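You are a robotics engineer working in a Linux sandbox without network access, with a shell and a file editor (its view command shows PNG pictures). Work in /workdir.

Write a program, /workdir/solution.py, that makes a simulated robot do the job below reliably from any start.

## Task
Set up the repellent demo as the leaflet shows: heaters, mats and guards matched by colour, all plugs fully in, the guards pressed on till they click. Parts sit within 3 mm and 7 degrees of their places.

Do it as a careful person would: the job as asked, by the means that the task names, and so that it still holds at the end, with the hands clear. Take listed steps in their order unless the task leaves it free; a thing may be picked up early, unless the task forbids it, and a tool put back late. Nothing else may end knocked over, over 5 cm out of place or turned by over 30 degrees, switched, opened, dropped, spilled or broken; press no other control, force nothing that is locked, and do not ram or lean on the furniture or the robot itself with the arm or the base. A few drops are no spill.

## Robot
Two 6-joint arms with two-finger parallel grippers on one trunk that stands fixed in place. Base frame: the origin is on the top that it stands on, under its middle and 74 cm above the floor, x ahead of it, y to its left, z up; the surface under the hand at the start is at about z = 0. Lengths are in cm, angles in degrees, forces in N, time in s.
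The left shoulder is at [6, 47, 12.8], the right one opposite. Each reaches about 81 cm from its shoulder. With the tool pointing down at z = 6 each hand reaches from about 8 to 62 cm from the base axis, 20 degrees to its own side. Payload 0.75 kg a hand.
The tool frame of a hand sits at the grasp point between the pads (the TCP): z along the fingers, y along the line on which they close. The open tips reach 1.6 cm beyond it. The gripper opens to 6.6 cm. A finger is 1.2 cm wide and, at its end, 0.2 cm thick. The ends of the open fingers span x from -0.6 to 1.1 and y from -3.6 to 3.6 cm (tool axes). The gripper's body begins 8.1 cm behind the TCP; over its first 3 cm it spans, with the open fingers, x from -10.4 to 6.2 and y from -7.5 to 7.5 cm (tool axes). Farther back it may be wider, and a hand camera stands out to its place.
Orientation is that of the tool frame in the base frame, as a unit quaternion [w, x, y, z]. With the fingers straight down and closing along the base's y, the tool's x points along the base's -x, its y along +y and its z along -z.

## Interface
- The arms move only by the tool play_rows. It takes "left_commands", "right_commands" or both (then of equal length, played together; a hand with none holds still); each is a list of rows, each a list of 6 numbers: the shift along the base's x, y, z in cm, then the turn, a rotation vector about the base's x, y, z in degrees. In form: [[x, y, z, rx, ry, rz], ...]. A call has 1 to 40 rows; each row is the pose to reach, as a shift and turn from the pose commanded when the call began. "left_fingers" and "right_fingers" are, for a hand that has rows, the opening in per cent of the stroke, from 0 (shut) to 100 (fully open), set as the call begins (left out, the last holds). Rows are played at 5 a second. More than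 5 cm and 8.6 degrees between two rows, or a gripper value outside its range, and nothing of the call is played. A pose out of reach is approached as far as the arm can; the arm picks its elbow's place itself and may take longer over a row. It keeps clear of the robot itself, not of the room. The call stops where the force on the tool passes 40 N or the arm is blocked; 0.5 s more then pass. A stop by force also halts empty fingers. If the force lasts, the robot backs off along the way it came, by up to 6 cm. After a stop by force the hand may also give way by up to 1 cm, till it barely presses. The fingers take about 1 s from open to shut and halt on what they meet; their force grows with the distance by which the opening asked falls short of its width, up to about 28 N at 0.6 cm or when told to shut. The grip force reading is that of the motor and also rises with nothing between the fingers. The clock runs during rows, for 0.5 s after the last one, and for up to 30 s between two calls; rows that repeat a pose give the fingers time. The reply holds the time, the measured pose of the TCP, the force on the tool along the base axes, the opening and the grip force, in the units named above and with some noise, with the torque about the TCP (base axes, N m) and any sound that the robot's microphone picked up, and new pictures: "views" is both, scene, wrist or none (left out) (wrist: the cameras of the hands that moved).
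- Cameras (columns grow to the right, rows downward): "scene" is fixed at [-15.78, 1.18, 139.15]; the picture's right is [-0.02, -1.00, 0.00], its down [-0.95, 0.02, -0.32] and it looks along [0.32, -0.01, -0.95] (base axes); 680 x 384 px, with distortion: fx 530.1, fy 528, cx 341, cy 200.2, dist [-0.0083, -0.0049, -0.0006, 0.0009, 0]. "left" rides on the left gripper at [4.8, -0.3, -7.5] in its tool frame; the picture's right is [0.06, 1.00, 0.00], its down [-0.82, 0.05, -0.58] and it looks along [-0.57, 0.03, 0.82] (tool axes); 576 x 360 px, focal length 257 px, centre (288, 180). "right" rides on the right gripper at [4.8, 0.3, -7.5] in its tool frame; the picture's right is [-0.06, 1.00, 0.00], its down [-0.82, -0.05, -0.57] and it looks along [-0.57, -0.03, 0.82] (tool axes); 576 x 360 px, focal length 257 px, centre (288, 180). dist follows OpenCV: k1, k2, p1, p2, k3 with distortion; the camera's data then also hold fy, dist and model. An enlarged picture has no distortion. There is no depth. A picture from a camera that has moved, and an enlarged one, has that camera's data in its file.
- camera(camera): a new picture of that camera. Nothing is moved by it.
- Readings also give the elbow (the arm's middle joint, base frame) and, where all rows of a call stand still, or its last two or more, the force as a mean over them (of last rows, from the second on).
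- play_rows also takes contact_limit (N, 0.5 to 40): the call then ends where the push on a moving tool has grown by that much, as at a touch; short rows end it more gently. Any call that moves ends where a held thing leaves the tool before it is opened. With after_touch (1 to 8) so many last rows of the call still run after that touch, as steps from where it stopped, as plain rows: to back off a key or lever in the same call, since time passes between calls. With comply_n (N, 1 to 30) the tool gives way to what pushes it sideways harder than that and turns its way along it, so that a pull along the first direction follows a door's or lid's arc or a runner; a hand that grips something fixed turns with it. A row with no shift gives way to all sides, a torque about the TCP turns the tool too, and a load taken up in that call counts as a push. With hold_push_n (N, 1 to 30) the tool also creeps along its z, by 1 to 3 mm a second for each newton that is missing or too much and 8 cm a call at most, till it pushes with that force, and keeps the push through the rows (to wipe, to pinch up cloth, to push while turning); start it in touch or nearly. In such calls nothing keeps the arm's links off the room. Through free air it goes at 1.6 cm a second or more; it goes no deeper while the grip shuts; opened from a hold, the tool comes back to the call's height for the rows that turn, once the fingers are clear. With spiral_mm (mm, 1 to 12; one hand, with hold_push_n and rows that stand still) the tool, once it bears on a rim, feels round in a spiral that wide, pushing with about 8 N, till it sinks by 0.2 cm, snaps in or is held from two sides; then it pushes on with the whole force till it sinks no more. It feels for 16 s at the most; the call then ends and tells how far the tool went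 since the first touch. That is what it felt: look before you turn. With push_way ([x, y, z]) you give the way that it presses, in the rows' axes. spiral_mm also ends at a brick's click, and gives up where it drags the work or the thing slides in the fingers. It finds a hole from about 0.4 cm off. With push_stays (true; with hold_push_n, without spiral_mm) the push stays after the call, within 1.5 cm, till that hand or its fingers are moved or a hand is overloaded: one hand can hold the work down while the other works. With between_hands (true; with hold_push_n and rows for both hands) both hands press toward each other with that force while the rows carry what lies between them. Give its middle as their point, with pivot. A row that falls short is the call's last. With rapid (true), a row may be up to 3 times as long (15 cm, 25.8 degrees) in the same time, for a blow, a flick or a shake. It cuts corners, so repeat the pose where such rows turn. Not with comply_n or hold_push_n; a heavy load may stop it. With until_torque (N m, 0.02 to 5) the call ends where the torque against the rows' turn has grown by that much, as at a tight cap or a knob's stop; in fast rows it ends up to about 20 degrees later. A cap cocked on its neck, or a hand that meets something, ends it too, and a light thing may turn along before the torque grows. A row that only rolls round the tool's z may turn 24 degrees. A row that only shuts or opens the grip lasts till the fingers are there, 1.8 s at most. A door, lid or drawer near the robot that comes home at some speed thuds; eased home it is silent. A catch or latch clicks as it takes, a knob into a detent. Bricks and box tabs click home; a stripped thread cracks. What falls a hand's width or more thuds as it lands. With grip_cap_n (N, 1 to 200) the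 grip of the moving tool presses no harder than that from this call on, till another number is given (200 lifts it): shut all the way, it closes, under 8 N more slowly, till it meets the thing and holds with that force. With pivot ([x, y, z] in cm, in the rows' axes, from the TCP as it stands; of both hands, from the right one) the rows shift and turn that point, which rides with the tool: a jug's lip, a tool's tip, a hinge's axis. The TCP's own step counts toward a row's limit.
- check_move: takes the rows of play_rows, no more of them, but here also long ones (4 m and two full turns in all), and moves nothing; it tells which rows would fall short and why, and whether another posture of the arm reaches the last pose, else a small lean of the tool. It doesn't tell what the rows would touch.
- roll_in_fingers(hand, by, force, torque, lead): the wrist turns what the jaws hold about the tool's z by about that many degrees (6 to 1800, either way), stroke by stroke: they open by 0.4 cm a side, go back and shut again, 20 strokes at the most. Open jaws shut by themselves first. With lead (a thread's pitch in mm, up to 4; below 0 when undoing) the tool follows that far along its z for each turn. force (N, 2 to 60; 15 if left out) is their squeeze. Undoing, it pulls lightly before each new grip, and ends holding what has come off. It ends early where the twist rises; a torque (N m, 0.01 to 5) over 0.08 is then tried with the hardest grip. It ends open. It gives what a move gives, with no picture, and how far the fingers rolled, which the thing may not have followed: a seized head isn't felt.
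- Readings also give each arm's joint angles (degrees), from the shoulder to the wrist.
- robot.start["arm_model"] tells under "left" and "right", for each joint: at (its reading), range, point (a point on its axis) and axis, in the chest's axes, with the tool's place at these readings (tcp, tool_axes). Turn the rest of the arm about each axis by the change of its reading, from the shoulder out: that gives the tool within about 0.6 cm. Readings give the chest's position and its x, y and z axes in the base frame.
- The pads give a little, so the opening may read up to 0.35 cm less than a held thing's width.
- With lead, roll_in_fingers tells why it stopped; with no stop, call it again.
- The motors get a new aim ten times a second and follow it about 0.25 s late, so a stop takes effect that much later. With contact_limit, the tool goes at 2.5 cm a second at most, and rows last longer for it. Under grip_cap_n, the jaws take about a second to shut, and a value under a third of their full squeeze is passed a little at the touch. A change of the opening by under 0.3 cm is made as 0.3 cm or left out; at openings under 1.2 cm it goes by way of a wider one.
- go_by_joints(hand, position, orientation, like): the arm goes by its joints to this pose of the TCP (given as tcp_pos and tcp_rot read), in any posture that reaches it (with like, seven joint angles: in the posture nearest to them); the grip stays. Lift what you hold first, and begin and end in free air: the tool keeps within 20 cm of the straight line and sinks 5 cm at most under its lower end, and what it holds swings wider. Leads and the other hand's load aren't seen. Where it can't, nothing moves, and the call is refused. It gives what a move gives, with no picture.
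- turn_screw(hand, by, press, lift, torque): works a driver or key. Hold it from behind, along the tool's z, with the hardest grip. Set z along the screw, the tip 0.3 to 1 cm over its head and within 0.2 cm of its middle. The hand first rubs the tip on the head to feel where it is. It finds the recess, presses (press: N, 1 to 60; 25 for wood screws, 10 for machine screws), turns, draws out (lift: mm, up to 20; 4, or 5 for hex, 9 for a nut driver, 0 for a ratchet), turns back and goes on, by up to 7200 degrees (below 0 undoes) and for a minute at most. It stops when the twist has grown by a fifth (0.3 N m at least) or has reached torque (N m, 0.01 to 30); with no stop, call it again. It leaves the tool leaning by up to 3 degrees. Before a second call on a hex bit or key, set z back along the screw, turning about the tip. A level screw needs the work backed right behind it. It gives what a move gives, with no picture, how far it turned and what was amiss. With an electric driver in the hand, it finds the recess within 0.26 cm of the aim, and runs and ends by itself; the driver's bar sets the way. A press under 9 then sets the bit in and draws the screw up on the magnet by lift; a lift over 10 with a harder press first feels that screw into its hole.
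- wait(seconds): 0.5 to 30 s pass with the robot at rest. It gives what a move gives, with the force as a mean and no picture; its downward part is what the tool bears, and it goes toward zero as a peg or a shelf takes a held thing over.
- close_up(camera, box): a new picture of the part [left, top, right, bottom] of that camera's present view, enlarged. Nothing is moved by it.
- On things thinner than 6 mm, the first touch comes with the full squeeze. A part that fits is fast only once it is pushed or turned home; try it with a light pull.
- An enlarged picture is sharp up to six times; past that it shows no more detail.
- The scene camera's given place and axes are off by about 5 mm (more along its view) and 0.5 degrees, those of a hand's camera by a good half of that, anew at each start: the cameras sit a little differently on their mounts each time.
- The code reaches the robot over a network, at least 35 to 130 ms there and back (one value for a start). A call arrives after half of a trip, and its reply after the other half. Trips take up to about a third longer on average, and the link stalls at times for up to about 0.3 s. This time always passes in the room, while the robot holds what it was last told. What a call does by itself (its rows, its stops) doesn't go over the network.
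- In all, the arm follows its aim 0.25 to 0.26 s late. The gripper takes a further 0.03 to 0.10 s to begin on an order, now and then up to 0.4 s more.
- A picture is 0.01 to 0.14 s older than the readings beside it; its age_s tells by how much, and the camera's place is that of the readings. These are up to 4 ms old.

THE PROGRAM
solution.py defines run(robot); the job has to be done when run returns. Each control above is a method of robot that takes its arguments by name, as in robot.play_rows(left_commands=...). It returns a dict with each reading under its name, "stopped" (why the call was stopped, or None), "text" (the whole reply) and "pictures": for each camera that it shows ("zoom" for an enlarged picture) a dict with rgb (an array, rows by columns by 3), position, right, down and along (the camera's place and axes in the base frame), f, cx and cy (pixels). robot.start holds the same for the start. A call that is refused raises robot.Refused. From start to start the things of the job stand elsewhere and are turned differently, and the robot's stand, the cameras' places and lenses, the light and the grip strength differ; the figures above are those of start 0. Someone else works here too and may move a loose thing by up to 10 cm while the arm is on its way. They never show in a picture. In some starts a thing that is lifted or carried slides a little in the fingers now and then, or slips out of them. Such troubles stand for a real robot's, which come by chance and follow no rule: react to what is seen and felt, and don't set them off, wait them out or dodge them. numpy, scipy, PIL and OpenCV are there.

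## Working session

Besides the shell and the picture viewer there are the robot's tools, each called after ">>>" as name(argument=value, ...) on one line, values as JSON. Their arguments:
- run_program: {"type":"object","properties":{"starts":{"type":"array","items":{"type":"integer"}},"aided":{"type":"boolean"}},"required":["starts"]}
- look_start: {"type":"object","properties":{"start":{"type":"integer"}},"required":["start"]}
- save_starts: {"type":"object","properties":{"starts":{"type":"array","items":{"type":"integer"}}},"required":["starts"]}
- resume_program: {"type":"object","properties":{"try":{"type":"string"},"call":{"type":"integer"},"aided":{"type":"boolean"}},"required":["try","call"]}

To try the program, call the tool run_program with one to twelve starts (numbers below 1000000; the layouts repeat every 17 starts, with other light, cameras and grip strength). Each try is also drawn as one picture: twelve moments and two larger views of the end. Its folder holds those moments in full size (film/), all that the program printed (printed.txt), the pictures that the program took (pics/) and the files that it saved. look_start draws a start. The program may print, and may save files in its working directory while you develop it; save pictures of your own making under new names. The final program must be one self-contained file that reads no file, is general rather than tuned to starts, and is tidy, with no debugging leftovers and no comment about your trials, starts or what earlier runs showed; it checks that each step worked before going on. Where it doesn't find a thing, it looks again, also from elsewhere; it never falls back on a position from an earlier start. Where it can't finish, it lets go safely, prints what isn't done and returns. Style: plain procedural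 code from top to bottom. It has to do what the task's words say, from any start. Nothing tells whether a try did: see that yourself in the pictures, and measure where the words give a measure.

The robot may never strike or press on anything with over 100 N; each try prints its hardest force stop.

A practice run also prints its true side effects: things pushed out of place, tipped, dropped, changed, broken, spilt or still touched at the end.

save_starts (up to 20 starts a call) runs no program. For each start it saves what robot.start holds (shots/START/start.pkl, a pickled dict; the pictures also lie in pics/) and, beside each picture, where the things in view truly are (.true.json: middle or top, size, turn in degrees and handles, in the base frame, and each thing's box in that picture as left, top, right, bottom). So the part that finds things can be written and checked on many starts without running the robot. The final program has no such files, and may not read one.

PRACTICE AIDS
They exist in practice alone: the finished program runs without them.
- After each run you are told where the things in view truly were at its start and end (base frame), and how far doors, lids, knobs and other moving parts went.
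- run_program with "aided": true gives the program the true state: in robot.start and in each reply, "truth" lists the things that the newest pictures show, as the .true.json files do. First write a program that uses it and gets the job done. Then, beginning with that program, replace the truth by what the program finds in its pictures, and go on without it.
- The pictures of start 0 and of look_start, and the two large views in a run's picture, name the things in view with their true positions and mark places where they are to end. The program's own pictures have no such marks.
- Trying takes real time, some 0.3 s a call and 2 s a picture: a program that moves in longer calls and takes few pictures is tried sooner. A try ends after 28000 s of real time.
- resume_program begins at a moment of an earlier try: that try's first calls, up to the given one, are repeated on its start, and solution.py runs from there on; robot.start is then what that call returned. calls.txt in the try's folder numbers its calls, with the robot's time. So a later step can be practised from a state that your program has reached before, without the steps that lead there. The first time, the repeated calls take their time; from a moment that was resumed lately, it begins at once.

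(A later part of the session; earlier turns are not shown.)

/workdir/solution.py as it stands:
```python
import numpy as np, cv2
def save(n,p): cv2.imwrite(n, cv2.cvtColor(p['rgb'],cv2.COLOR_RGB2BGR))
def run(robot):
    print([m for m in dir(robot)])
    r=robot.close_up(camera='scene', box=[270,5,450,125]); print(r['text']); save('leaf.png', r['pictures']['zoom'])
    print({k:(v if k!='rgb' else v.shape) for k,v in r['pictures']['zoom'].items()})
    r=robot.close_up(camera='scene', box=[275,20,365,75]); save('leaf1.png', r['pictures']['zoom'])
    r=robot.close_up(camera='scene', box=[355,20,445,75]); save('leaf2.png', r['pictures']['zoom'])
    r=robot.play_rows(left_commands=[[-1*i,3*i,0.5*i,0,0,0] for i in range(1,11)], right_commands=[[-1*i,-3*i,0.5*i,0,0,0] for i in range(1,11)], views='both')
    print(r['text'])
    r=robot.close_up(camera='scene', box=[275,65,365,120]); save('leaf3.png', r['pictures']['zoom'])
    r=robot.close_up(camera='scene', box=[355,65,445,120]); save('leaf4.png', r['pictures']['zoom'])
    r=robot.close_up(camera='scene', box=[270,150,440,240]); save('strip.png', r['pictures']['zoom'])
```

View /workdir/tmp/a.png

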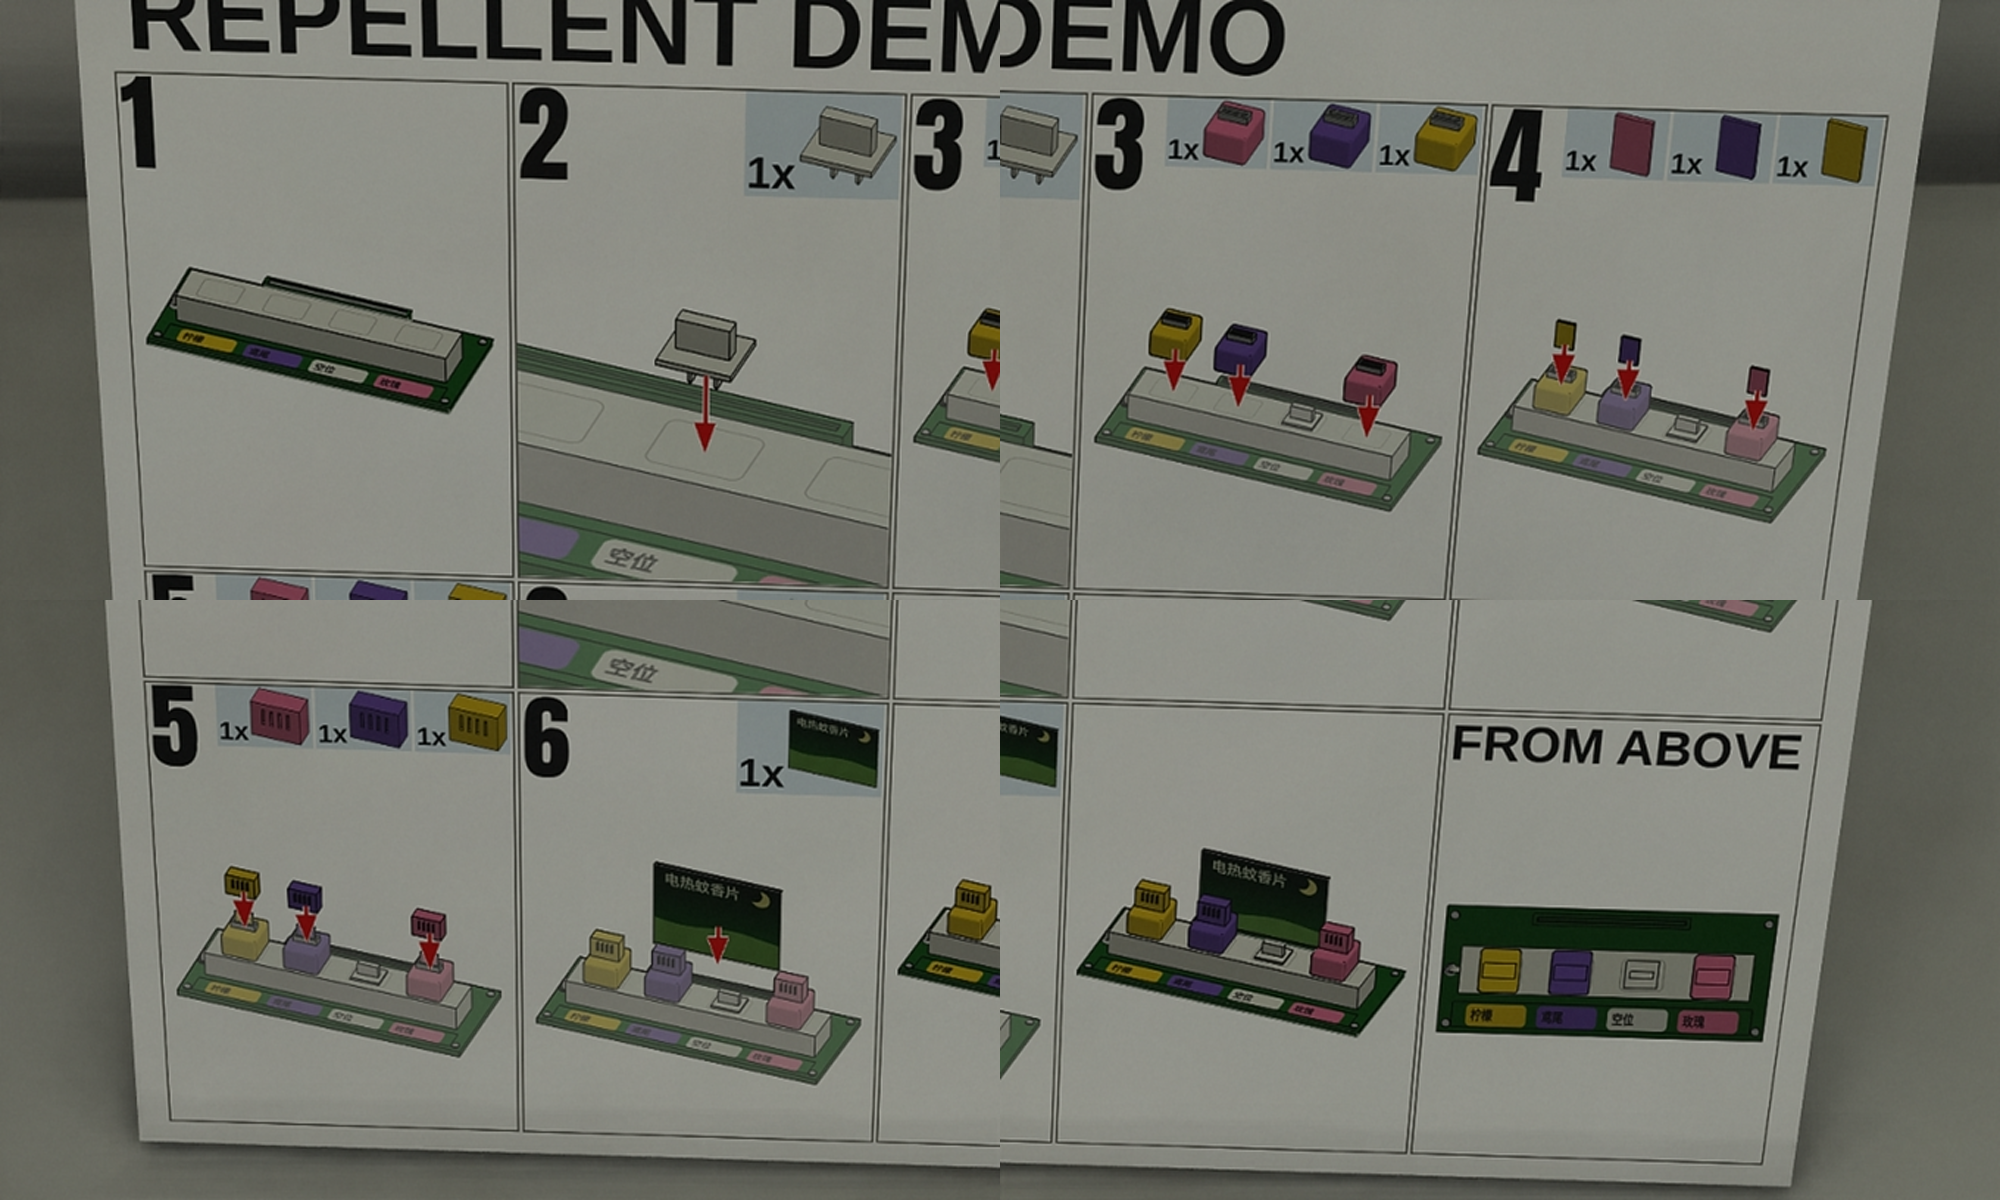

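View /workdir/tmp/m2.png

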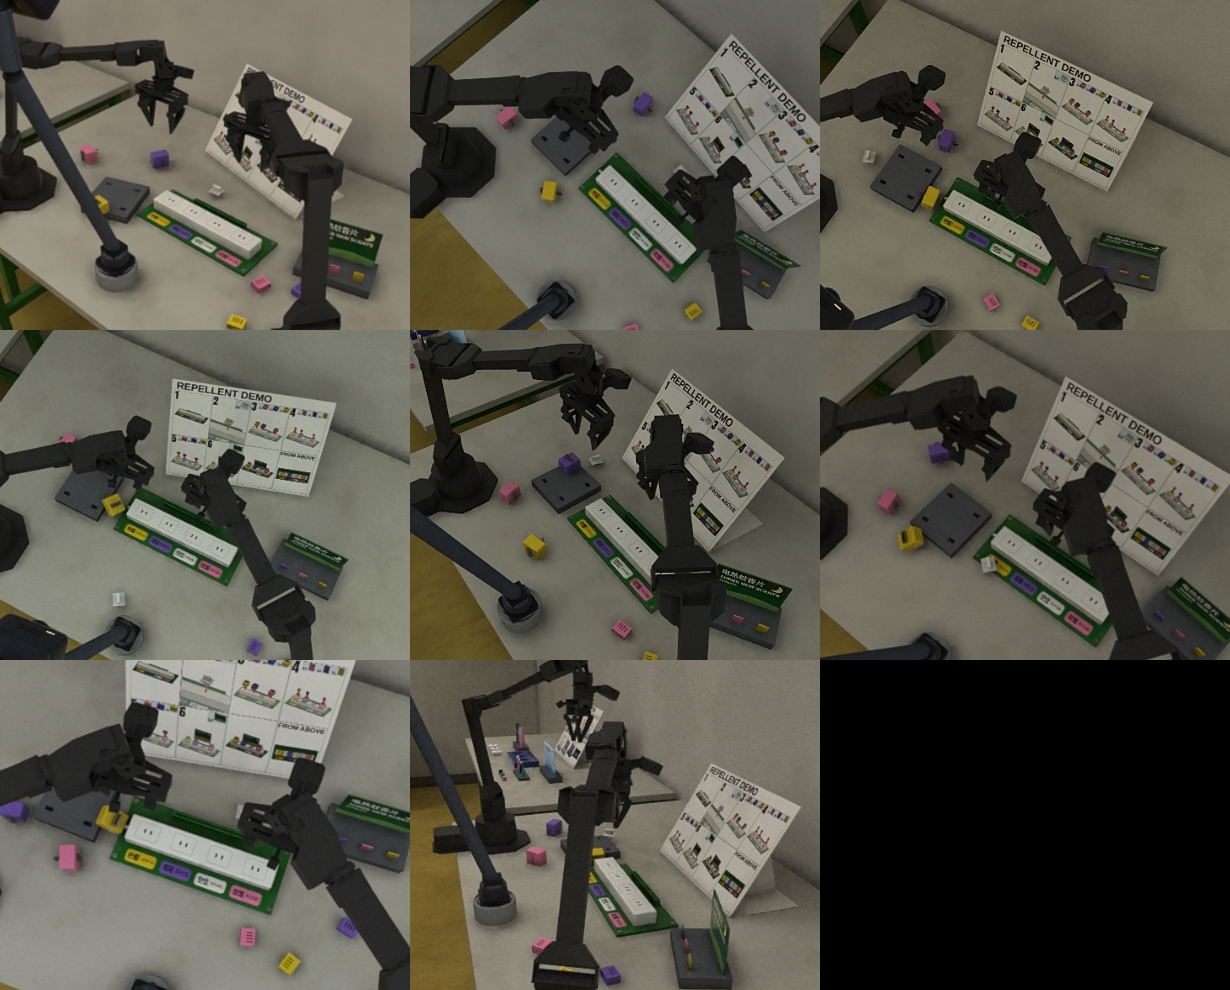

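View /workdir/runs/002_start0/strip.png

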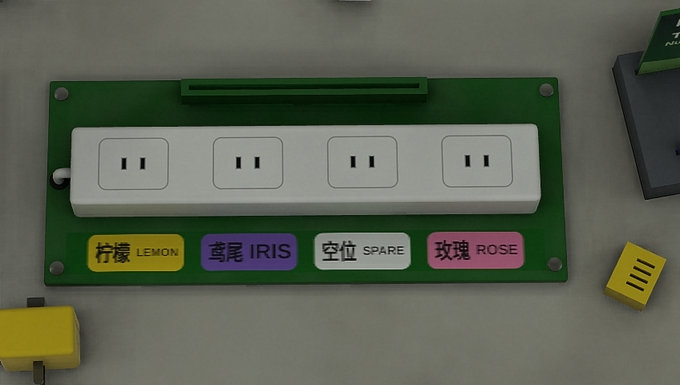

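```bash
cd /workdir; python3 - <<'E'
import json, pickle
for i in range(17):
    d=json.load(open(f'shots/{i}/pics/000_scene.true.json'))
    s=pickle.load(open(f'shots/{i}/start.pkl','rb'))
    c=s['pictures']['scene']
    print('---',i, 'cam',c['position'],c['f'],c['rgb'].shape, s['left_tcp_pos'], s['right_tcp_pos'], s['arm_model']['left']['point'][1], s['arm_model']['right']['point'][1], s['chest position'])
    for t in sorted(d['things'],key=lambda t:t['name'].split()[-1]):
        print('  ',t['name'].ljust(22),t['centre'],t['yaw'],t['tilt'],t['foot_top_z'], t['size'] if i<2 else '', {k:v for k,v in t.items() if k not in('name','centre','yaw','tilt','foot_top_z','size','box')} or '')
E
```

```text
--- 0 cam [-15.78   1.18 139.15] 530.1 (384, 680, 3) [32.96, 13.07, 22.59] [31.76, -15.73, 26.48] [6.0, 47.0, 0.0] [6.0, -47.0, 0.0] [-0.01, 0.01, 12.8]
   scent card             [40.5, -31.1, 6.7] -80.0 0 [0.4, 12.9] [16.0, 0.3, 12.5] 
   socket cover           [46.9, -3.3, 1.8] -2.0 0 [0.0, 3.5] [3.6, 3.2, 3.5] 
   lemon guard            [24.7, -22.5, 0.9] -27.0 90 [0.0, 1.8] [3.6, 1.8, 2.9] 
   iris guard             [6.6, -28.7, 0.9] 64.0 90 [0.0, 1.8] [3.6, 1.8, 2.9] 
   rose guard             [7.5, -18.0, 0.9] -10.0 90 [0.0, 1.8] [3.6, 1.8, 2.9] 
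   lemon heater           [19.9, 18.0, 2.2] -177.0 90 [0.0, 4.4] [4.4, 5.2, 5.8] 
   iris heater            [48.1, 21.8, 2.2] -177.0 90 [0.0, 4.4] [4.4, 5.2, 5.8] 
   rose heater            [21.5, 35.7, 2.2] 20.0 90 [0.0, 4.4] [4.4, 5.2, 5.8] 
   plug holder            [32.0, 30.0, 1.2] -90.0 0 [0.0, 2.4] [14.0, 15.0, 2.4] 
   mat holder             [37.0, -31.7, 1.3] -80.0 0 [0.0, 2.6] [18.0, 10.0, 2.6] 
   leaflet                [64.9, -3.6, 13.3] -92.0 0 [0.0, 26.5] [42.0, 19.3, 26.5] 
   lemon repellent mat    [35.2, -37.6, 3.3] -80.0 0 [1.5, 5.0] [2.2, 0.3, 3.5] 
   iris repellent mat     [33.3, -26.8, 3.3] -80.0 0 [1.5, 5.0] [2.2, 0.3, 3.5] 
   rose repellent mat     [34.2, -32.2, 3.3] -80.0 0 [1.5, 5.0] [2.2, 0.3, 3.5] 
--- 1 cam [  4.51 -10.15 118.01] 493.7 (384, 680, 3) [30.88, 33.01, 32.33] [39.57, -47.02, 20.4] [6.0, 47.0, 0.0] [6.0, -47.0, 0.0] [0.01, -0.01, 12.8]
   scent card             [39.7, -25.6, 6.7] -128.0 0 [0.4, 12.9] [16.0, 0.3, 12.5] 
   socket cover           [26.8, 12.3, 2.6] 97.0 0 [0.8, 4.3] [3.6, 3.2, 3.5] 
   lemon guard            [10.6, -10.8, 0.9] 145.0 90 [0.0, 1.8] [3.6, 1.8, 2.9] 
   iris guard             [11.5, -27.9, 0.9] 102.0 90 [0.0, 1.8] [3.6, 1.8, 2.9] 
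   rose guard             [16.7, -5.3, 0.9] -170.0 90 [0.0, 1.8] [3.6, 1.8, 2.9] 
   lemon heater           [20.0, 25.7, 2.2] 68.0 90 [0.0, 4.4] [4.4, 5.2, 5.8] 
   iris heater            [47.0, 43.8, 2.2] 68.0 90 [0.0, 4.4] [4.4, 5.2, 5.8] 
   rose heater            [25.3, 50.4, 2.2] 82.0 90 [0.0, 4.4] [4.4, 5.2, 5.8] 
   mat holder             [36.9, -23.5, 1.3] -128.0 0 [0.0, 2.6] [18.0, 10.0, 2.6] 
   plug holder            [32.0, 40.0, 1.2] -90.0 0 [0.0, 2.4] [14.0, 15.0, 2.4] 
   lemon repellent mat    [31.3, -26.0, 3.3] -128.0 0 [1.5, 5.0] [2.2, 0.3, 3.5] 
   iris repellent mat     [38.1, -17.4, 3.3] -128.0 0 [1.5, 5.0] [2.2, 0.3, 3.5] 
   rose repellent mat     [34.7, -21.7, 3.3] -128.0 0 [1.5, 5.0] [2.2, 0.3, 3.5] 
--- 2 cam [  1.85 -30.06 107.03] 412.5 (384, 680, 3) [35.35, 3.34, 22.7] [27.52, -22.35, 32.07] [6.0, 47.0, 0.0] [6.0, -47.0, 0.0] [-0.01, -0.01, 12.81]
   scent card             [43.7, -47.6, 6.7] -113.0 0 [0.4, 12.9]  
   socket cover           [26.2, -9.9, 2.6] -28.0 0 [0.8, 4.3]  
   lemon guard            [26.4, -38.0, 1.5] -87.0 0 [0.0, 2.9]  
   iris guard             [26.7, -59.0, 0.9] -44.0 90 [0.0, 1.8]  
   rose guard             [9.6, -31.0, 0.9] -9.0 90 [0.0, 1.8]  
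   lemon heater           [11.8, 2.7, 2.2] 71.0 90 [0.0, 4.4]  
   iris heater            [53.2, 21.5, 2.2] -131.0 90 [0.0, 4.4]  
   rose heater            [37.8, 27.8, 2.2] 142.0 90 [0.0, 4.4]  
   plug holder            [32.0, 15.0, 1.2] -90.0 0 [0.0, 2.4]  
   mat holder             [40.5, -46.2, 1.3] -113.0 0 [0.0, 2.6]  
   leaflet                [56.1, -10.1, 13.3] -87.0 0 [0.0, 26.5]  
   lemon repellent mat    [35.8, -50.2, 3.3] -113.0 0 [1.5, 5.0]  
   iris repellent mat     [40.0, -40.1, 3.3] -113.0 0 [1.5, 5.0]  
   rose repellent mat     [37.9, -45.2, 3.3] -113.0 0 [1.5, 5.0]  
--- 3 cam [  0.4  -14.12 109.89] 420.3 (384, 680, 3) [36.03, 21.29, 22.57] [27.73, -8.68, 26.66] [6.0, 47.0, 0.0] [6.0, -47.0, 0.0] [-0.01, -0.0, 12.81]
   scent card             [43.0, -41.9, 6.7] -106.0 0 [0.4, 12.9]  
   socket cover           [39.3, 38.4, 1.8] -149.0 0 [0.0, 3.5]  
   lemon guard            [27.0, -29.8, 0.9] -124.0 90 [0.0, 1.8]  
   iris guard             [8.3, -33.3, 0.9] 122.0 90 [0.0, 1.8]  
   rose guard             [12.1, -19.2, 0.9] 92.0 90 [0.0, 1.8]  
   lemon heater           [28.8, 15.6, 2.9] -174.0 97 [-0.1, 5.8]  
   iris heater            [53.2, 29.7, 2.2] 145.0 90 [0.0, 4.4]  
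   rose heater            [18.3, 28.2, 2.2] 6.0 90 [0.0, 4.4]  
   plug holder            [32.0, 25.0, 1.2] -90.0 0 [0.0, 2.4]  
   mat holder             [39.6, -41.0, 1.3] -106.0 0 [0.0, 2.6]  
   leaflet                [66.7, -5.6, 13.3] -90.0 0 [0.0, 26.5]  
   lemon repellent mat    [35.4, -45.4, 3.3] -106.0 0 [1.5, 5.0]  
   iris repellent mat     [38.5, -34.9, 3.3] -106.0 0 [1.5, 5.0]  
   rose repellent mat     [36.9, -40.2, 3.3] -106.0 0 [1.5, 5.0]  
--- 4 cam [-24.65  54.83  81.58] 405.9 (384, 680, 3) [35.16, 4.6, 22.48] [31.55, -27.54, 33.77] [6.0, 47.0, 0.0] [6.0, -47.0, 0.0] [0.0, 0.0, 12.79]
   scent card             [36.7, -46.7, 6.7] -107.0 0 [0.4, 12.9]  
   socket cover           [39.1, -15.0, 1.8] -45.0 0 [0.0, 3.5]  
   lemon guard            [8.0, -30.7, 0.9] 163.0 90 [0.0, 1.8]  
   iris guard             [18.9, -47.5, 0.9] -104.0 90 [0.0, 1.8]  
   rose guard             [13.9, -20.6, 0.9] 124.0 90 [0.0, 1.8]  
   lemon heater           [8.2, 10.6, 2.2] 60.0 90 [0.0, 4.4]  
   iris heater            [43.9, 33.5, 2.2] -166.0 90 [0.0, 4.4]  
   rose heater            [9.7, 28.6, 2.2] 172.0 90 [0.0, 4.4]  
   plug holder            [27.0, 20.0, 1.2] -90.0 0 [0.0, 2.4]  
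   mat holder             [33.4, -45.7, 1.3] -107.0 0 [0.0, 2.6]  
   leaflet                [57.2, -17.6, 13.3] -91.0 0 [0.0, 26.5]  
   lemon repellent mat    [29.1, -50.2, 3.3] -107.0 0 [1.5, 5.0]  
   iris repellent mat     [32.3, -39.7, 3.3] -107.0 0 [1.5, 5.0]  
   rose repellent mat     [30.7, -44.9, 3.3] -107.0 0 [1.5, 5.0]  
--- 5 cam [  6.37  -3.23 109.86] 497.3 (384, 680, 3) [34.79, 23.32, 22.7] [27.82, -8.32, 27.85] [6.0, 47.0, 0.0] [6.0, -47.0, 0.0] [-0.01, -0.01, 12.79]
   scent card             [46.1, -34.3, 6.7] -85.0 0 [0.4, 12.9]  
   lemon guard            [10.2, -21.4, 0.9] -47.0 90 [0.0, 1.8]  
   iris guard             [19.6, -31.4, 0.9] -180.0 90 [0.0, 1.8]  
   rose guard             [19.4, -6.6, 0.9] -32.0 90 [0.0, 1.8]  
   lemon heater           [16.0, 23.2, 2.2] -91.0 90 [0.0, 4.4]  
   iris heater            [44.8, 18.3, 2.2] -149.0 90 [0.0, 4.4]  
   rose heater            [27.5, 34.5, 3.7] -90.0 0 [0.8, 6.6]  
   plug holder            [32.0, 30.0, 1.2] -90.0 0 [0.0, 2.4]  
   mat holder             [42.6, -34.6, 1.3] -85.0 0 [0.0, 2.6]  
   leaflet                [65.2, 3.4, 13.3] -104.0 0 [0.0, 26.5]  
   lemon repellent mat    [40.3, -40.3, 3.3] -85.0 0 [1.5, 5.0]  
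   iris repellent mat     [39.3, -29.4, 3.3] -85.0 0 [1.5, 5.0]  
   rose repellent mat     [39.8, -34.9, 3.3] -85.0 0 [1.5, 5.0]  
--- 6 cam [-20.83 -13.4  137.06] 530.1 (384, 680, 3) [36.78, 20.03, 22.61] [27.75, -8.54, 26.91] [6.0, 47.0, 0.0] [6.0, -47.0, 0.0] [-0.01, 0.01, 12.8]
   scent card             [47.2, -32.8, 6.7] -71.0 0 [0.4, 12.9]  
   socket cover           [52.4, 33.5, 1.8] 123.0 0 [0.0, 3.5]  
   lemon guard            [10.8, -30.7, 0.9] -107.0 90 [0.0, 1.8]  
   iris guard             [17.7, -31.3, 0.9] 174.0 90 [0.0, 1.8]  
   rose guard             [15.4, -19.9, 0.9] -6.0 90 [0.0, 1.8]  
   lemon heater           [13.7, 11.7, 2.2] 114.0 90 [0.0, 4.4]  
   iris heater            [44.3, 19.9, 2.2] -161.0 90 [0.0, 4.4]  
   rose heater            [21.1, 34.9, 2.2] 136.0 90 [0.0, 4.4]  
   plug holder            [32.0, 30.0, 1.2] -90.0 0 [0.0, 2.4]  
   mat holder             [43.9, -33.9, 1.3] -71.0 0 [0.0, 2.6]  
   leaflet                [65.7, -3.2, 13.3] -93.0 0 [0.0, 26.5]  
   lemon repellent mat    [42.9, -40.0, 3.3] -71.0 0 [1.5, 5.0]  
   rose repellent mat     [41.2, -34.8, 3.3] -71.0 0 [1.5, 5.0]  
--- 7 cam [   5.81 -115.56   90.49] 530.1 (384, 680, 3) [34.88, 6.27, 22.5] [27.35, -22.46, 30.69] [6.0, 47.0, 0.0] [6.0, -47.0, 0.0] [-0.0, -0.01, 12.81]
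   scent card             [47.2, -43.0, 6.7] -78.0 0 [0.4, 12.9]  
   socket cover           [45.2, -7.4, 1.8] 117.0 0 [0.0, 3.5]  
   lemon guard            [26.3, -41.0, 0.9] 90.0 90 [0.0, 1.8]  
   iris guard             [20.6, -52.2, 0.9] 47.0 90 [0.0, 1.8]  
   rose guard             [31.9, -35.5, 0.9] 37.0 90 [0.0, 1.8]  
   iris heater            [40.4, 26.6, 3.7] -103.0 0 [0.8, 6.6]  
   plug holder            [35.0, 23.3, 1.2] -103.0 0 [0.0, 2.4]  
   mat holder             [43.8, -43.7, 1.3] -78.0 0 [0.0, 2.6]  
   leaflet                [63.3, 2.4, 13.3] -80.0 0 [0.0, 26.5]  
   lemon repellent mat    [42.2, -49.7, 3.3] -78.0 0 [1.5, 5.0]  
   iris repellent mat     [39.9, -38.9, 3.3] -78.0 0 [1.5, 5.0]  
   rose repellent mat     [41.0, -44.3, 3.3] -78.0 0 [1.5, 5.0]  
--- 8 cam [  0.67 -11.4  110.82] 447.3 (384, 680, 3) [30.51, 18.06, 27.83] [34.81, -6.43, 22.43] [6.0, 47.0, 0.0] [6.0, -47.0, 0.0] [-0.0, -0.01, 12.8]
   scent card             [39.9, -33.8, 6.7] -59.0 0 [0.4, 12.9]  
   socket cover           [17.8, 12.1, 1.8] 165.0 0 [0.0, 3.5]  
   lemon guard            [12.6, -32.0, 0.9] 154.0 90 [0.0, 1.8]  
   iris guard             [20.0, -30.8, 0.9] -175.0 90 [0.0, 1.8]  
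   rose guard             [19.6, -13.6, 0.9] -42.0 90 [0.0, 1.8]  
   lemon heater           [14.4, 22.5, 2.2] 144.0 90 [0.0, 4.4]  
   iris heater            [42.3, 43.1, 2.2] -30.0 90 [0.0, 4.4]  
   rose heater            [17.0, 32.1, 2.2] 28.0 90 [0.0, 4.4]  
   plug holder            [32.0, 30.0, 1.2] -90.0 0 [0.0, 2.4]  
   mat holder             [36.9, -35.6, 1.3] -59.0 0 [0.0, 2.6]  
   leaflet                [60.0, -1.7, 13.3] -90.0 0 [0.0, 26.5]  
   lemon repellent mat    [37.3, -41.8, 3.3] -59.0 0 [1.5, 5.0]  
   iris repellent mat     [31.7, -32.4, 3.3] -59.0 0 [1.5, 5.0]  
   rose repellent mat     [34.5, -37.1, 3.3] -59.0 0 [1.5, 5.0]  
--- 9 cam [-56.99 -70.25  91.3 ] 530.1 (384, 680, 3) [32.33, 14.54, 22.61] [32.8, -13.42, 22.64] [6.0, 47.0, 0.0] [6.0, -47.0, 0.0] [0.0, 0.01, 12.81]
   scent card             [38.3, -38.0, 6.7] -76.0 0 [0.4, 12.9]  
   socket cover           [40.9, 2.0, 1.8] 93.0 0 [0.0, 3.5]  
   lemon guard            [6.4, -30.4, 0.9] 105.0 90 [0.0, 1.8]  
   iris guard             [23.9, -35.9, 0.9] 172.0 90 [0.0, 1.8]  
   rose guard             [19.4, -27.8, 0.9] 163.0 90 [0.0, 1.8]  
   lemon heater           [11.9, 19.9, 3.7] -94.0 3 [0.6, 6.7]  
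   iris heater            [41.9, 24.7, 2.2] -117.0 90 [0.0, 4.4]  
   rose heater            [30.1, 43.7, 2.2] -17.0 90 [0.0, 4.4]  
   plug holder            [20.1, 21.4, 1.2] -70.0 0 [0.0, 2.4]  
   mat holder             [34.9, -38.8, 1.3] -76.0 0 [0.0, 2.6]  
   leaflet                [60.8, -3.5, 13.3] -105.0 0 [0.0, 26.5]  
   lemon repellent mat    [33.4, -44.8, 3.3] -76.0 0 [1.5, 5.0]  
   iris repellent mat     [30.8, -34.1, 3.3] -76.0 0 [1.5, 5.0]  
   rose repellent mat     [32.1, -39.5, 3.3] -76.0 0 [1.5, 5.0]  
--- 10 cam [  9.34  -7.1  112.14] 418.2 (384, 680, 3) [29.82, 19.18, 29.19] [34.58, -7.61, 22.53] [6.0, 47.0, 0.0] [6.0, -47.0, 0.0] [0.0, 0.0, 12.79]
   scent card             [45.2, -27.3, 6.7] -78.0 0 [0.4, 12.9]  
   socket cover           [47.6, 1.2, 1.8] -97.0 0 [0.0, 3.5]  
   lemon guard            [22.8, -26.2, 0.9] -11.0 90 [0.0, 1.8]  
   iris guard             [11.3, -27.7, 0.9] 23.0 90 [0.0, 1.8]  
   rose guard             [8.2, -18.7, 0.9] 156.0 90 [0.0, 1.8]  
   lemon heater           [18.4, 21.8, 2.2] -53.0 90 [0.0, 4.4]  
   iris heater            [54.5, 22.1, 2.2] -81.0 90 [0.0, 4.4]  
   rose heater            [24.4, 46.8, 2.2] 86.0 90 [0.0, 4.4]  
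   plug holder            [32.0, 30.0, 1.2] -90.0 0 [0.0, 2.4]  
   mat holder             [41.8, -28.0, 1.3] -78.0 0 [0.0, 2.6]  
   leaflet                [63.7, -6.2, 13.3] -97.0 0 [0.0, 26.5]  
   lemon repellent mat    [40.3, -34.0, 3.3] -78.0 0 [1.5, 5.0]  
   iris repellent mat     [37.9, -23.3, 3.3] -78.0 0 [1.5, 5.0]  
   rose repellent mat     [39.1, -28.6, 3.3] -78.0 0 [1.5, 5.0]  
--- 11 cam [ -6.95 -29.14 136.92] 530.1 (384, 680, 3) [30.36, 18.28, 28.35] [28.06, -7.45, 25.37] [6.0, 47.0, 0.0] [6.0, -47.0, 0.0] [-0.01, 0.01, 12.8]
   scent card             [37.8, -37.1, 6.7] -75.0 0 [0.4, 12.9]  
   socket cover           [27.1, 37.5, 1.8] -159.0 0 [0.0, 3.5]  
   lemon guard            [8.9, -24.4, 0.9] 88.0 90 [0.0, 1.8]  
   iris guard             [9.4, -33.7, 0.9] -79.0 90 [0.0, 1.8]  
   rose guard             [8.8, -13.1, 0.9] 59.0 90 [0.0, 1.8]  
   lemon heater           [24.9, 15.9, 2.6] -81.0 103 [-0.2, 5.4]  
   iris heater            [42.0, 20.5, 2.2] -79.0 90 [0.0, 4.4]  
   rose heater            [47.7, 29.8, 2.2] 157.0 90 [0.0, 4.4]  
   plug holder            [27.0, 25.0, 1.2] -90.0 0 [0.0, 2.4]  
   mat holder             [34.4, -38.0, 1.3] -75.0 0 [0.0, 2.6]  
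   leaflet                [60.7, -4.5, 13.3] -90.0 0 [0.0, 26.5]  
   lemon repellent mat    [33.2, -44.1, 3.3] -75.0 0 [1.5, 5.0]  
   iris repellent mat     [30.3, -33.5, 3.3] -75.0 0 [1.5, 5.0]  
   rose repellent mat     [31.7, -38.8, 3.3] -75.0 0 [1.5, 5.0]  
--- 12 cam [ -8.65 -22.92 141.42] 530.1 (384, 680, 3) [31.83, 15.6, 22.61] [34.56, -7.7, 22.48] [6.0, 47.0, 0.0] [6.0, -47.0, 0.0] [-0.01, -0.01, 12.79]
   scent card             [42.1, -34.8, 6.7] -90.0 0 [0.4, 12.9]  
   socket cover           [7.7, 6.2, 1.8] 31.0 0 [0.0, 3.5]  
   iris guard             [13.1, -31.5, 0.9] 177.0 90 [0.0, 1.8]  
   rose guard             [29.2, -25.9, 0.9] 31.0 90 [0.0, 1.8]  
   lemon heater           [30.3, 20.9, 2.8] 151.0 30 [-1.4, 6.9]  
   iris heater            [40.3, 27.8, 3.6] 111.0 5 [0.5, 6.8]  
   rose heater            [41.1, 42.2, 2.2] -96.0 90 [0.0, 4.4]  
   plug holder            [32.0, 30.0, 1.2] -90.0 0 [0.0, 2.4]  
   mat holder             [38.6, -34.8, 1.3] -90.0 0 [0.0, 2.6]  
   leaflet                [62.0, -4.2, 13.3] -72.0 0 [0.0, 26.5]  
   lemon repellent mat    [35.8, -40.3, 3.3] -90.0 0 [1.5, 5.0]  
   iris repellent mat     [35.8, -29.3, 3.3] -90.0 0 [1.5, 5.0]  
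   rose repellent mat     [35.8, -34.8, 3.3] -90.0 0 [1.5, 5.0]  
--- 13 cam [-12.38 -48.28  90.9 ] 425.5 (384, 680, 3) [31.03, 17.2, 27.04] [34.84, -6.2, 22.42] [6.0, 47.0, 0.0] [6.0, -47.0, 0.0] [-0.01, -0.01, 12.8]
   scent card             [43.4, -28.4, 6.7] -60.0 0 [0.4, 12.9]  
   socket cover           [43.9, 31.2, 1.8] 164.0 0 [0.0, 3.5]  
   lemon guard            [16.4, -26.8, 0.9] -145.0 90 [0.0, 1.8]  
   rose guard             [16.3, -17.4, 0.9] 106.0 90 [0.0, 1.8]  
   lemon heater           [12.3, 13.5, 2.2] 15.0 90 [0.0, 4.4]  
   iris heater            [35.4, 32.7, 3.7] -89.0 0 [0.8, 6.6]  
   rose heater            [15.8, 34.5, 2.2] 107.0 90 [0.0, 4.4]  
   plug holder            [31.0, 28.1, 1.2] -89.0 0 [0.0, 2.4]  
   mat holder             [40.4, -30.2, 1.3] -60.0 0 [0.0, 2.6]  
   leaflet                [59.6, 6.6, 13.3] -95.0 0 [0.0, 26.5]  
   lemon repellent mat    [40.7, -36.4, 3.3] -60.0 0 [1.5, 5.0]  
   iris repellent mat     [35.2, -26.9, 3.3] -60.0 0 [1.5, 5.0]  
   rose repellent mat     [38.0, -31.6, 3.3] -60.0 0 [1.5, 5.0]  
--- 14 cam [ -4.27 -25.98 108.04] 471.3 (384, 680, 3) [33.45, 11.7, 26.49] [33.33, -11.91, 22.58] [6.0, 47.0, 0.0] [6.0, -47.0, 0.0] [-0.01, 0.01, 12.81]
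   scent card             [43.4, -41.7, 6.7] -99.0 0 [0.4, 12.9]  
   socket cover           [24.9, 3.1, 2.6] -130.0 0 [0.8, 4.3]  
   iris guard             [26.0, -51.9, 0.9] -27.0 90 [0.0, 1.8]  
   rose guard             [18.9, -31.4, 0.9] -80.0 90 [0.0, 1.8]  
   lemon heater           [18.7, 22.1, 2.5] 52.0 34 [-1.3, 6.4]  
   iris heater            [41.7, 33.4, 2.2] -129.0 90 [0.0, 4.4]  
   rose heater            [22.9, 34.3, 2.2] 101.0 90 [0.0, 4.4]  
   plug holder            [29.2, 18.5, 1.2] -93.0 0 [0.0, 2.4]  
   mat holder             [39.9, -41.1, 1.3] -99.0 0 [0.0, 2.6]  
   leaflet                [58.1, -9.7, 13.3] -92.0 0 [0.0, 26.5]  
   lemon repellent mat    [36.3, -46.1, 3.3] -99.0 0 [1.5, 5.0]  
   iris repellent mat     [38.0, -35.3, 3.3] -99.0 0 [1.5, 5.0]  
   rose repellent mat     [37.2, -40.7, 3.3] -99.0 0 [1.5, 5.0]  
--- 15 cam [  8.86  -6.16 110.25] 530.1 (384, 680, 3) [32.68, 13.71, 22.6] [32.83, -13.27, 22.58] [6.0, 47.0, 0.0] [6.0, -47.0, 0.0] [0.0, 0.0, 12.81]
   scent card             [50.4, -31.7, 6.7] -88.0 0 [0.4, 12.9]  
   socket cover           [43.5, -6.0, 1.8] -82.0 0 [0.0, 3.5]  
   lemon guard            [16.3, -24.4, 0.9] 160.0 90 [0.0, 1.8]  
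   iris guard             [27.3, -33.8, 0.9] 76.0 90 [0.0, 1.8]  
   rose guard             [18.6, -14.8, 0.9] 14.0 90 [0.0, 1.8]  
   lemon heater           [32.3, 20.2, 2.6] 177.0 36 [-1.2, 6.5]  
   iris heater            [27.7, 40.9, 2.2] 8.0 90 [0.0, 4.4]  
   rose heater            [21.4, 25.9, 2.2] 111.0 90 [0.0, 4.4]  
   plug holder            [34.6, 29.0, 1.2] -92.0 0 [0.0, 2.4]  
   mat holder             [46.9, -31.8, 1.3] -88.0 0 [0.0, 2.6]  
   leaflet                [61.4, 4.2, 13.3] -80.0 0 [0.0, 26.5]  
   lemon repellent mat    [44.3, -37.4, 3.3] -88.0 0 [1.5, 5.0]  
   iris repellent mat     [43.9, -26.4, 3.3] -88.0 0 [1.5, 5.0]  
   rose repellent mat     [44.1, -31.9, 3.3] -88.0 0 [1.5, 5.0]  
--- 16 cam [  -9.19 -113.38   64.92] 530.1 (384, 680, 3) [29.34, 29.78, 35.41] [28.92, -1.72, 22.45] [6.0, 47.0, 0.0] [6.0, -47.0, 0.0] [-0.02, 0.02, 12.79]
   scent card             [41.1, -32.6, 6.7] -108.0 0 [0.4, 12.9]  
   socket cover           [40.4, 36.4, 2.5] -29.0 3 [0.6, 4.4]  
   lemon guard            [10.1, -29.6, 0.9] 133.0 90 [0.0, 1.8]  
   iris guard             [18.5, -31.8, 0.9] 94.0 90 [0.0, 1.8]  
   rose guard             [7.7, -17.8, 0.9] -135.0 90 [0.0, 1.8]  
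   lemon heater           [30.7, 20.8, 2.6] -94.0 103 [-0.2, 5.4]  
   iris heater            [25.5, 48.1, 2.2] -41.0 90 [0.0, 4.4]  
   rose heater            [14.7, 26.4, 2.2] -142.0 90 [0.0, 4.4]  
   plug holder            [32.0, 30.0, 1.2] -90.0 0 [0.0, 2.4]  
   mat holder             [37.8, -31.5, 1.3] -108.0 0 [0.0, 2.6]  
   leaflet                [62.3, 3.1, 13.3] -90.0 0 [0.0, 26.5]  
   lemon repellent mat    [33.4, -35.8, 3.3] -108.0 0 [1.5, 5.0]  
   iris repellent mat     [36.8, -25.4, 3.3] -108.0 0 [1.5, 5.0]  
   rose repellent mat     [35.1, -30.6, 3.3] -108.0 0 [1.5, 5.0]  
```

```bash
cd /workdir; mkdir -p src exp
cat > exp/base0.py <<'E'
import numpy as np, cv2, pickle, time
from scipy.spatial.transform import Rotation as Rot
S={}
LOG=[]
def call(name, **kw):
    r=getattr(S['robot'],name)(**kw)
    if 'left_tcp_pos' in r: S['r']=r
    LOG.append((name,kw,{k:v for k,v in r.items()}))
    return r
def dump(): pickle.dump(LOG,open('log.pkl','wb'))
def pose(h):
    r=S['r']; q=r[h+'_tcp_rot']
    return np.array(r[h+'_tcp_pos'],float), Rot.from_quat([q[1],q[2],q[3],q[0]]).as_matrix()
def rz(a): return Rot.from_euler('z',a,degrees=True).as_matrix()
def ry(a): return Rot.from_euler('y',a,degrees=True).as_matrix()
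def rx(a): return Rot.from_euler('x',a,degrees=True).as_matrix()
DOWN=np.diag([-1.,1,-1])
def go(h,p,R,step=3,**kw):
    p0,R0=pose(h); d=np.array(p)-p0; w=Rot.from_matrix(R@R0.T).as_rotvec(degrees=True)
    n=int(max(2,np.ceil(np.linalg.norm(d)/step),np.ceil(np.linalg.norm(w)/7)))
    rows=[list(np.r_[d,w]*(i+1)/n) for i in range(n)]
    return call('play_rows',**{h+'_commands':rows},**kw)
def look(h,target,dist,R):
    cam=np.array([4.8,0,-7.5]); al=np.array([-.57,0,.82])
    p=np.array(target)-R@(cam+al*dist)
    go(h,p,R); go(h,p,R)
    return p
def zoom(h,target,half):
    r=call('camera',camera=h); c=r['pictures'][h]
    d=np.array(target)-c['position']; z=d@c['along']
    u=c['cx']+c['f']*(d@c['right'])/z; v=c['cy']+c['f']*(d@c['down'])/z
    w=c['f']*half/z
    box=[int(max(0,u-w*1.6)),int(max(0,v-w)),int(min(576,u+w*1.6)),int(min(360,v+w))]
    return call('close_up',camera=h,box=box)
E
cat > exp/e1.py <<'E'
def run(robot):
    S['robot']=robot; S['r']=robot.start
    try:
        print(robot.start.get('truth'))
        # strip
        R=DOWN@ry(25)
        print(R)
        for tgt,dist,Rr in [([34,5,3],28,DOWN),([34,8,3],22,ry(25)@DOWN),([34,8,3],22,rz(-90)@DOWN)]:
            look('left',tgt,dist,Rr); r=zoom('left',tgt,6); print(S['r']['text'])
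        for tgt,dist,Rr in [([19.9,18,2.2],20,DOWN),([19.9,18,2.2],20,rz(-60)@DOWN),([48.1,21.8,2.2],20,DOWN),([48.1,21.8,2.2],20,rz(-50)@DOWN),([32,30,2.4],25,DOWN)]:
            go('left',pose('left')[0]*[1,1,0]+[0,0,20],pose('left')[1])
            look('left',tgt,dist,Rr); r=zoom('left',tgt,6 if dist<25 else 9)
        go('left',[25,40,25],DOWN)
        for tgt,dist,Rr in [([46.9,-3.3,1.8],19,DOWN),([46.9,-3.3,1.8],19,rz(60)@DOWN),([24.7,-22.5,.9],17,rz(-27)@DOWN),([24.7,-22.5,.9],17,rz(63)@DOWN),([24.7,-22.5,.9],17,rz(153)@DOWN),([34,-32,3],25,DOWN),([38,-31,6],27,ry(-20)@DOWN)]:
            go('right',pose('right')[0]*[1,1,0]+[0,0,20],pose('right')[1])
            look('right',tgt,dist,Rr); r=zoom('right',tgt,4.5 if dist<25 else 9)
    finally:
        dump()
E
cat exp/base0.py exp/e1.py > solution.py
```

```text
(no output)
```

>>> run_program(starts=[0], aided=true)

```text
start 0: the program ran to its end; ended at 76 s after 73 calls; force stops 0; side effects: none; picture: runs/003_start0/film.png
truly, at the start (base frame, cm): lemon repellent mat middle [35.2, -37.6, 3.3], turned -80.0 degrees; iris repellent mat middle [33.3, -26.8, 3.3], turned -80.0 degrees; rose repellent mat middle [34.2, -32.2, 3.3], turned -80.0 degrees; scent card middle [40.5, -31.1, 6.7], turned -80.0 degrees; lemon heater middle [19.9, 18.0, 2.2], turned -177.0 degrees; lemon guard middle [24.7, -22.5, 0.9], turned -27.0 degrees; iris heater middle [48.1, 21.8, 2.2], turned -177.0 degrees; iris guard middle [6.6, -28.7, 0.9], turned 64.0 degrees; rose heater middle [21.5, 35.7, 2.2], turned 20.0 degrees; rose guard middle [7.5, -18.0, 0.9], turned -10.0 degrees; socket cover middle [46.9, -3.3, 1.8], turned -2.0 degrees; plug holder middle [32.0, 30.0, 1.2], turned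 -90.0 degrees; mat holder middle [37.0, -31.7, 1.3], turned -80.0 degrees; leaflet middle [64.9, -3.6, 13.3], turned -92.0 degrees
truly, at the end (base frame, cm): lemon repellent mat middle [35.2, -37.6, 3.3], turned -80.0 degrees; iris repellent mat middle [33.3, -26.8, 3.3], turned -80.0 degrees; rose repellent mat middle [34.2, -32.2, 3.3], turned -80.0 degrees; scent card middle [40.5, -31.1, 6.7], turned -80.0 degrees; lemon heater middle [19.9, 18.0, 2.2], turned -177.0 degrees; lemon guard middle [24.7, -22.5, 0.9], turned -27.0 degrees; iris heater middle [48.1, 21.8, 2.2], turned -177.0 degrees; iris guard middle [6.6, -28.7, 0.9], turned 64.0 degrees; rose heater middle [21.5, 35.7, 2.2], turned 20.0 degrees; rose guard middle [7.5, -18.0, 0.9], turned -10.0 degrees; socket cover middle [46.9, -3.3, 1.8], turned -2.0 degrees; mat holder middle [37.0, -31.7, 1.3], turned -80.0 degrees; plug holder middle [32.0, 30.0, 1.2], turned -90.0 degrees
3.3], 'size': [42.0, 19.3, 26.5], 'yaw': -92.0, 'tilt': 0, 'foot_top_z': [0.0, 26.5]}]
[[-0.90630779  0.         -0.42261826]
 [ 0.          1.          0.        ]
 [ 0.42261826  0.         -0.90630779]]
t: 2.6
left_tcp_pos: [22.82, 5.0, 18.43]
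left_tcp_rot: [0.003, 0.0, 1.0, -0.002]
left_ft_force: [-3.0, 6.1, 0.0]
left_wrist_torque: [0.22, 0.0, 0.0]
left_gripper_width: 6.6
left_gripper_force: 0.1
left_joint angles: [68.3, 18.5, 0.0, 73.3, -0.1, 87.9, 68.3]
left_elbow: [11.62, 32.89, 39.4]
right_tcp_pos: [31.74, -15.71, 26.49]
right_tcp_rot: [-0.004, -0.001, 1.0, -0.002]
right_ft_force: [-1.2, -0.1, -1.0]
right_wrist_torque: [0.04, -0.09, 0.03]
right_gripper_width: 6.6
right_gripper_force: 0.0
right_joint angles: [50.4, 10.1, 0.0, 70.0, 0.3, 100.4, 50.3]
right_elbow: [13.1, -38.39, 41.31]
left joints allow a turn about the tool's z of: [240.0, -100.0]
chest position: [-0.01, 0.01, 12.8]
chest axes: [[1.0, 0.0, 0.0], [0.0, 1.0, 0.0], [0.0, 0.0, 1.0]]
t: 5.3
left_tcp_pos: [31.52, 7.85, 15.89]
left_tcp_rot: [-0.22, -0.002, 0.975, 0.0]
left_ft_force: [-9.2, 10.0, -4.0]
left_wrist_torque: [-0.05, -0.16, 0.06]
left_gripper_width: 6.6
left_gripper_force: 0.0
left_joint angles: [49.0, 34.6, 0.0, 55.8, 19.6, 106.1, 51.8]
left_elbow: [20.39, 30.51, 34.11]
right_tcp_pos: [31.75, -15.72, 26.49]
right_tcp_rot: [-0.004, -0.001, 1.0, -0.002]
right_ft_force: [-0.2, 0.4, -1.1]
right_wrist_torque: [0.03, -0.11, -0.02]
right_gripper_width: 6.6
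right_gripper_force: 0.0
right_joint angles: [50.4, 10.1, 0.0, 70.0, 0.3, 100.5, 50.3]
right_elbow: [13.1, -38.39, 41.31]
left joints allow a turn about the tool's z of: [220.0, -120.0]
chest position: [-0.01, 0.01, 12.8]
chest axes: [[1.0, 0.0, 0.0], [0.0, 1.0, 0.0], [0.0, 0.0, 1.0]]
t: 9.9
left_tcp_pos: [34.23, 15.9, 13.63]
left_tcp_rot: [0.0, 0.708, 0.707, 0.002]
left_ft_force: [6.7, -7.3, 1.4]
left_wrist_torque: [0.06, 0.14, -0.02]
left_gripper_width: 6.6
left_gripper_force: 0.1
left_joint angles: [47.9, 13.6, 0.0, 89.8, -0.3, 76.6, -42.2]
left_elbow: [14.6, 37.49, 40.59]
right_tcp_pos: [31.75, -15.73, 26.5]
right_tcp_rot: [-0.004, -0.001, 1.0, -0.002]
right_ft_force: [0.0, 0.7, -0.4]
right_wrist_torque: [0.01, -0.07, -0.01]
right_gripper_width: 6.6
right_gripper_force: 0.0
right_joint angles: [50.4, 10.1, 0.0, 69.9, 0.3, 100.5, 50.3]
right_elbow: [13.1, -38.39, 41.31]
left joints allow a turn about the tool's z of: [130.0, -210.0]
chest position: [-0.01, 0.01, 12.8]
chest axes: [[1.0, 0.0, 0.0], [0.0, 1.0, 0.0], [0.0, 0.0, 1.0]]
```

```bash
cd /workdir; cat > mont.py <<'E'
import sys, cv2, numpy as np, os
def mont(files, cols, out, w=None, gain=1.0):
    ims=[cv2.imread(f) if isinstance(f,str) else f for f in files]
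    W=w or max(i.shape[1] for i in ims)
    ims=[cv2.resize(i,(W,int(i.shape[0]*W/i.shape[1])),interpolation=cv2.INTER_AREA) for i in ims]
    H=max(i.shape[0] for i in ims)
    o=[]
    for f,i in zip(files,ims):
        c=np.zeros((H,W,3),np.uint8); c[:i.shape[0]]=np.clip(i*gain,0,255)
        if isinstance(f,str): cv2.putText(c,os.path.basename(f)[:-4],(3,14),0,.5,(0,255,255),1)
        o.append(c)
    while len(o)%cols: o.append(np.zeros_like(o[0]))
    cv2.imwrite(out,np.vstack([np.hstack(o[k:k+cols]) for k in range(0,len(o),cols)]))
if __name__=='__main__':
    mont(sys.argv[3:],int(sys.argv[1]),'/workdir/tmp/a.png',int(sys.argv[2]))
E
ls runs/003_start0/pics/*zoom.png; python3 mont.py 3 576 $(ls runs/003_start0/pics/*zoom.png | head -15)
```

```text
runs/003_start0/pics/004_zoom.png
runs/003_start0/pics/009_zoom.png
runs/003_start0/pics/013_zoom.png
runs/003_start0/pics/019_zoom.png
runs/003_start0/pics/025_zoom.png
runs/003_start0/pics/031_zoom.png
runs/003_start0/pics/037_zoom.png
runs/003_start0/pics/042_zoom.png
runs/003_start0/pics/049_zoom.png
runs/003_start0/pics/055_zoom.png
runs/003_start0/pics/061_zoom.png
runs/003_start0/pics/067_zoom.png
runs/003_start0/pics/073_zoom.png
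runs/003_start0/pics/080_zoom.png
runs/003_start0/pics/085_zoom.png
```

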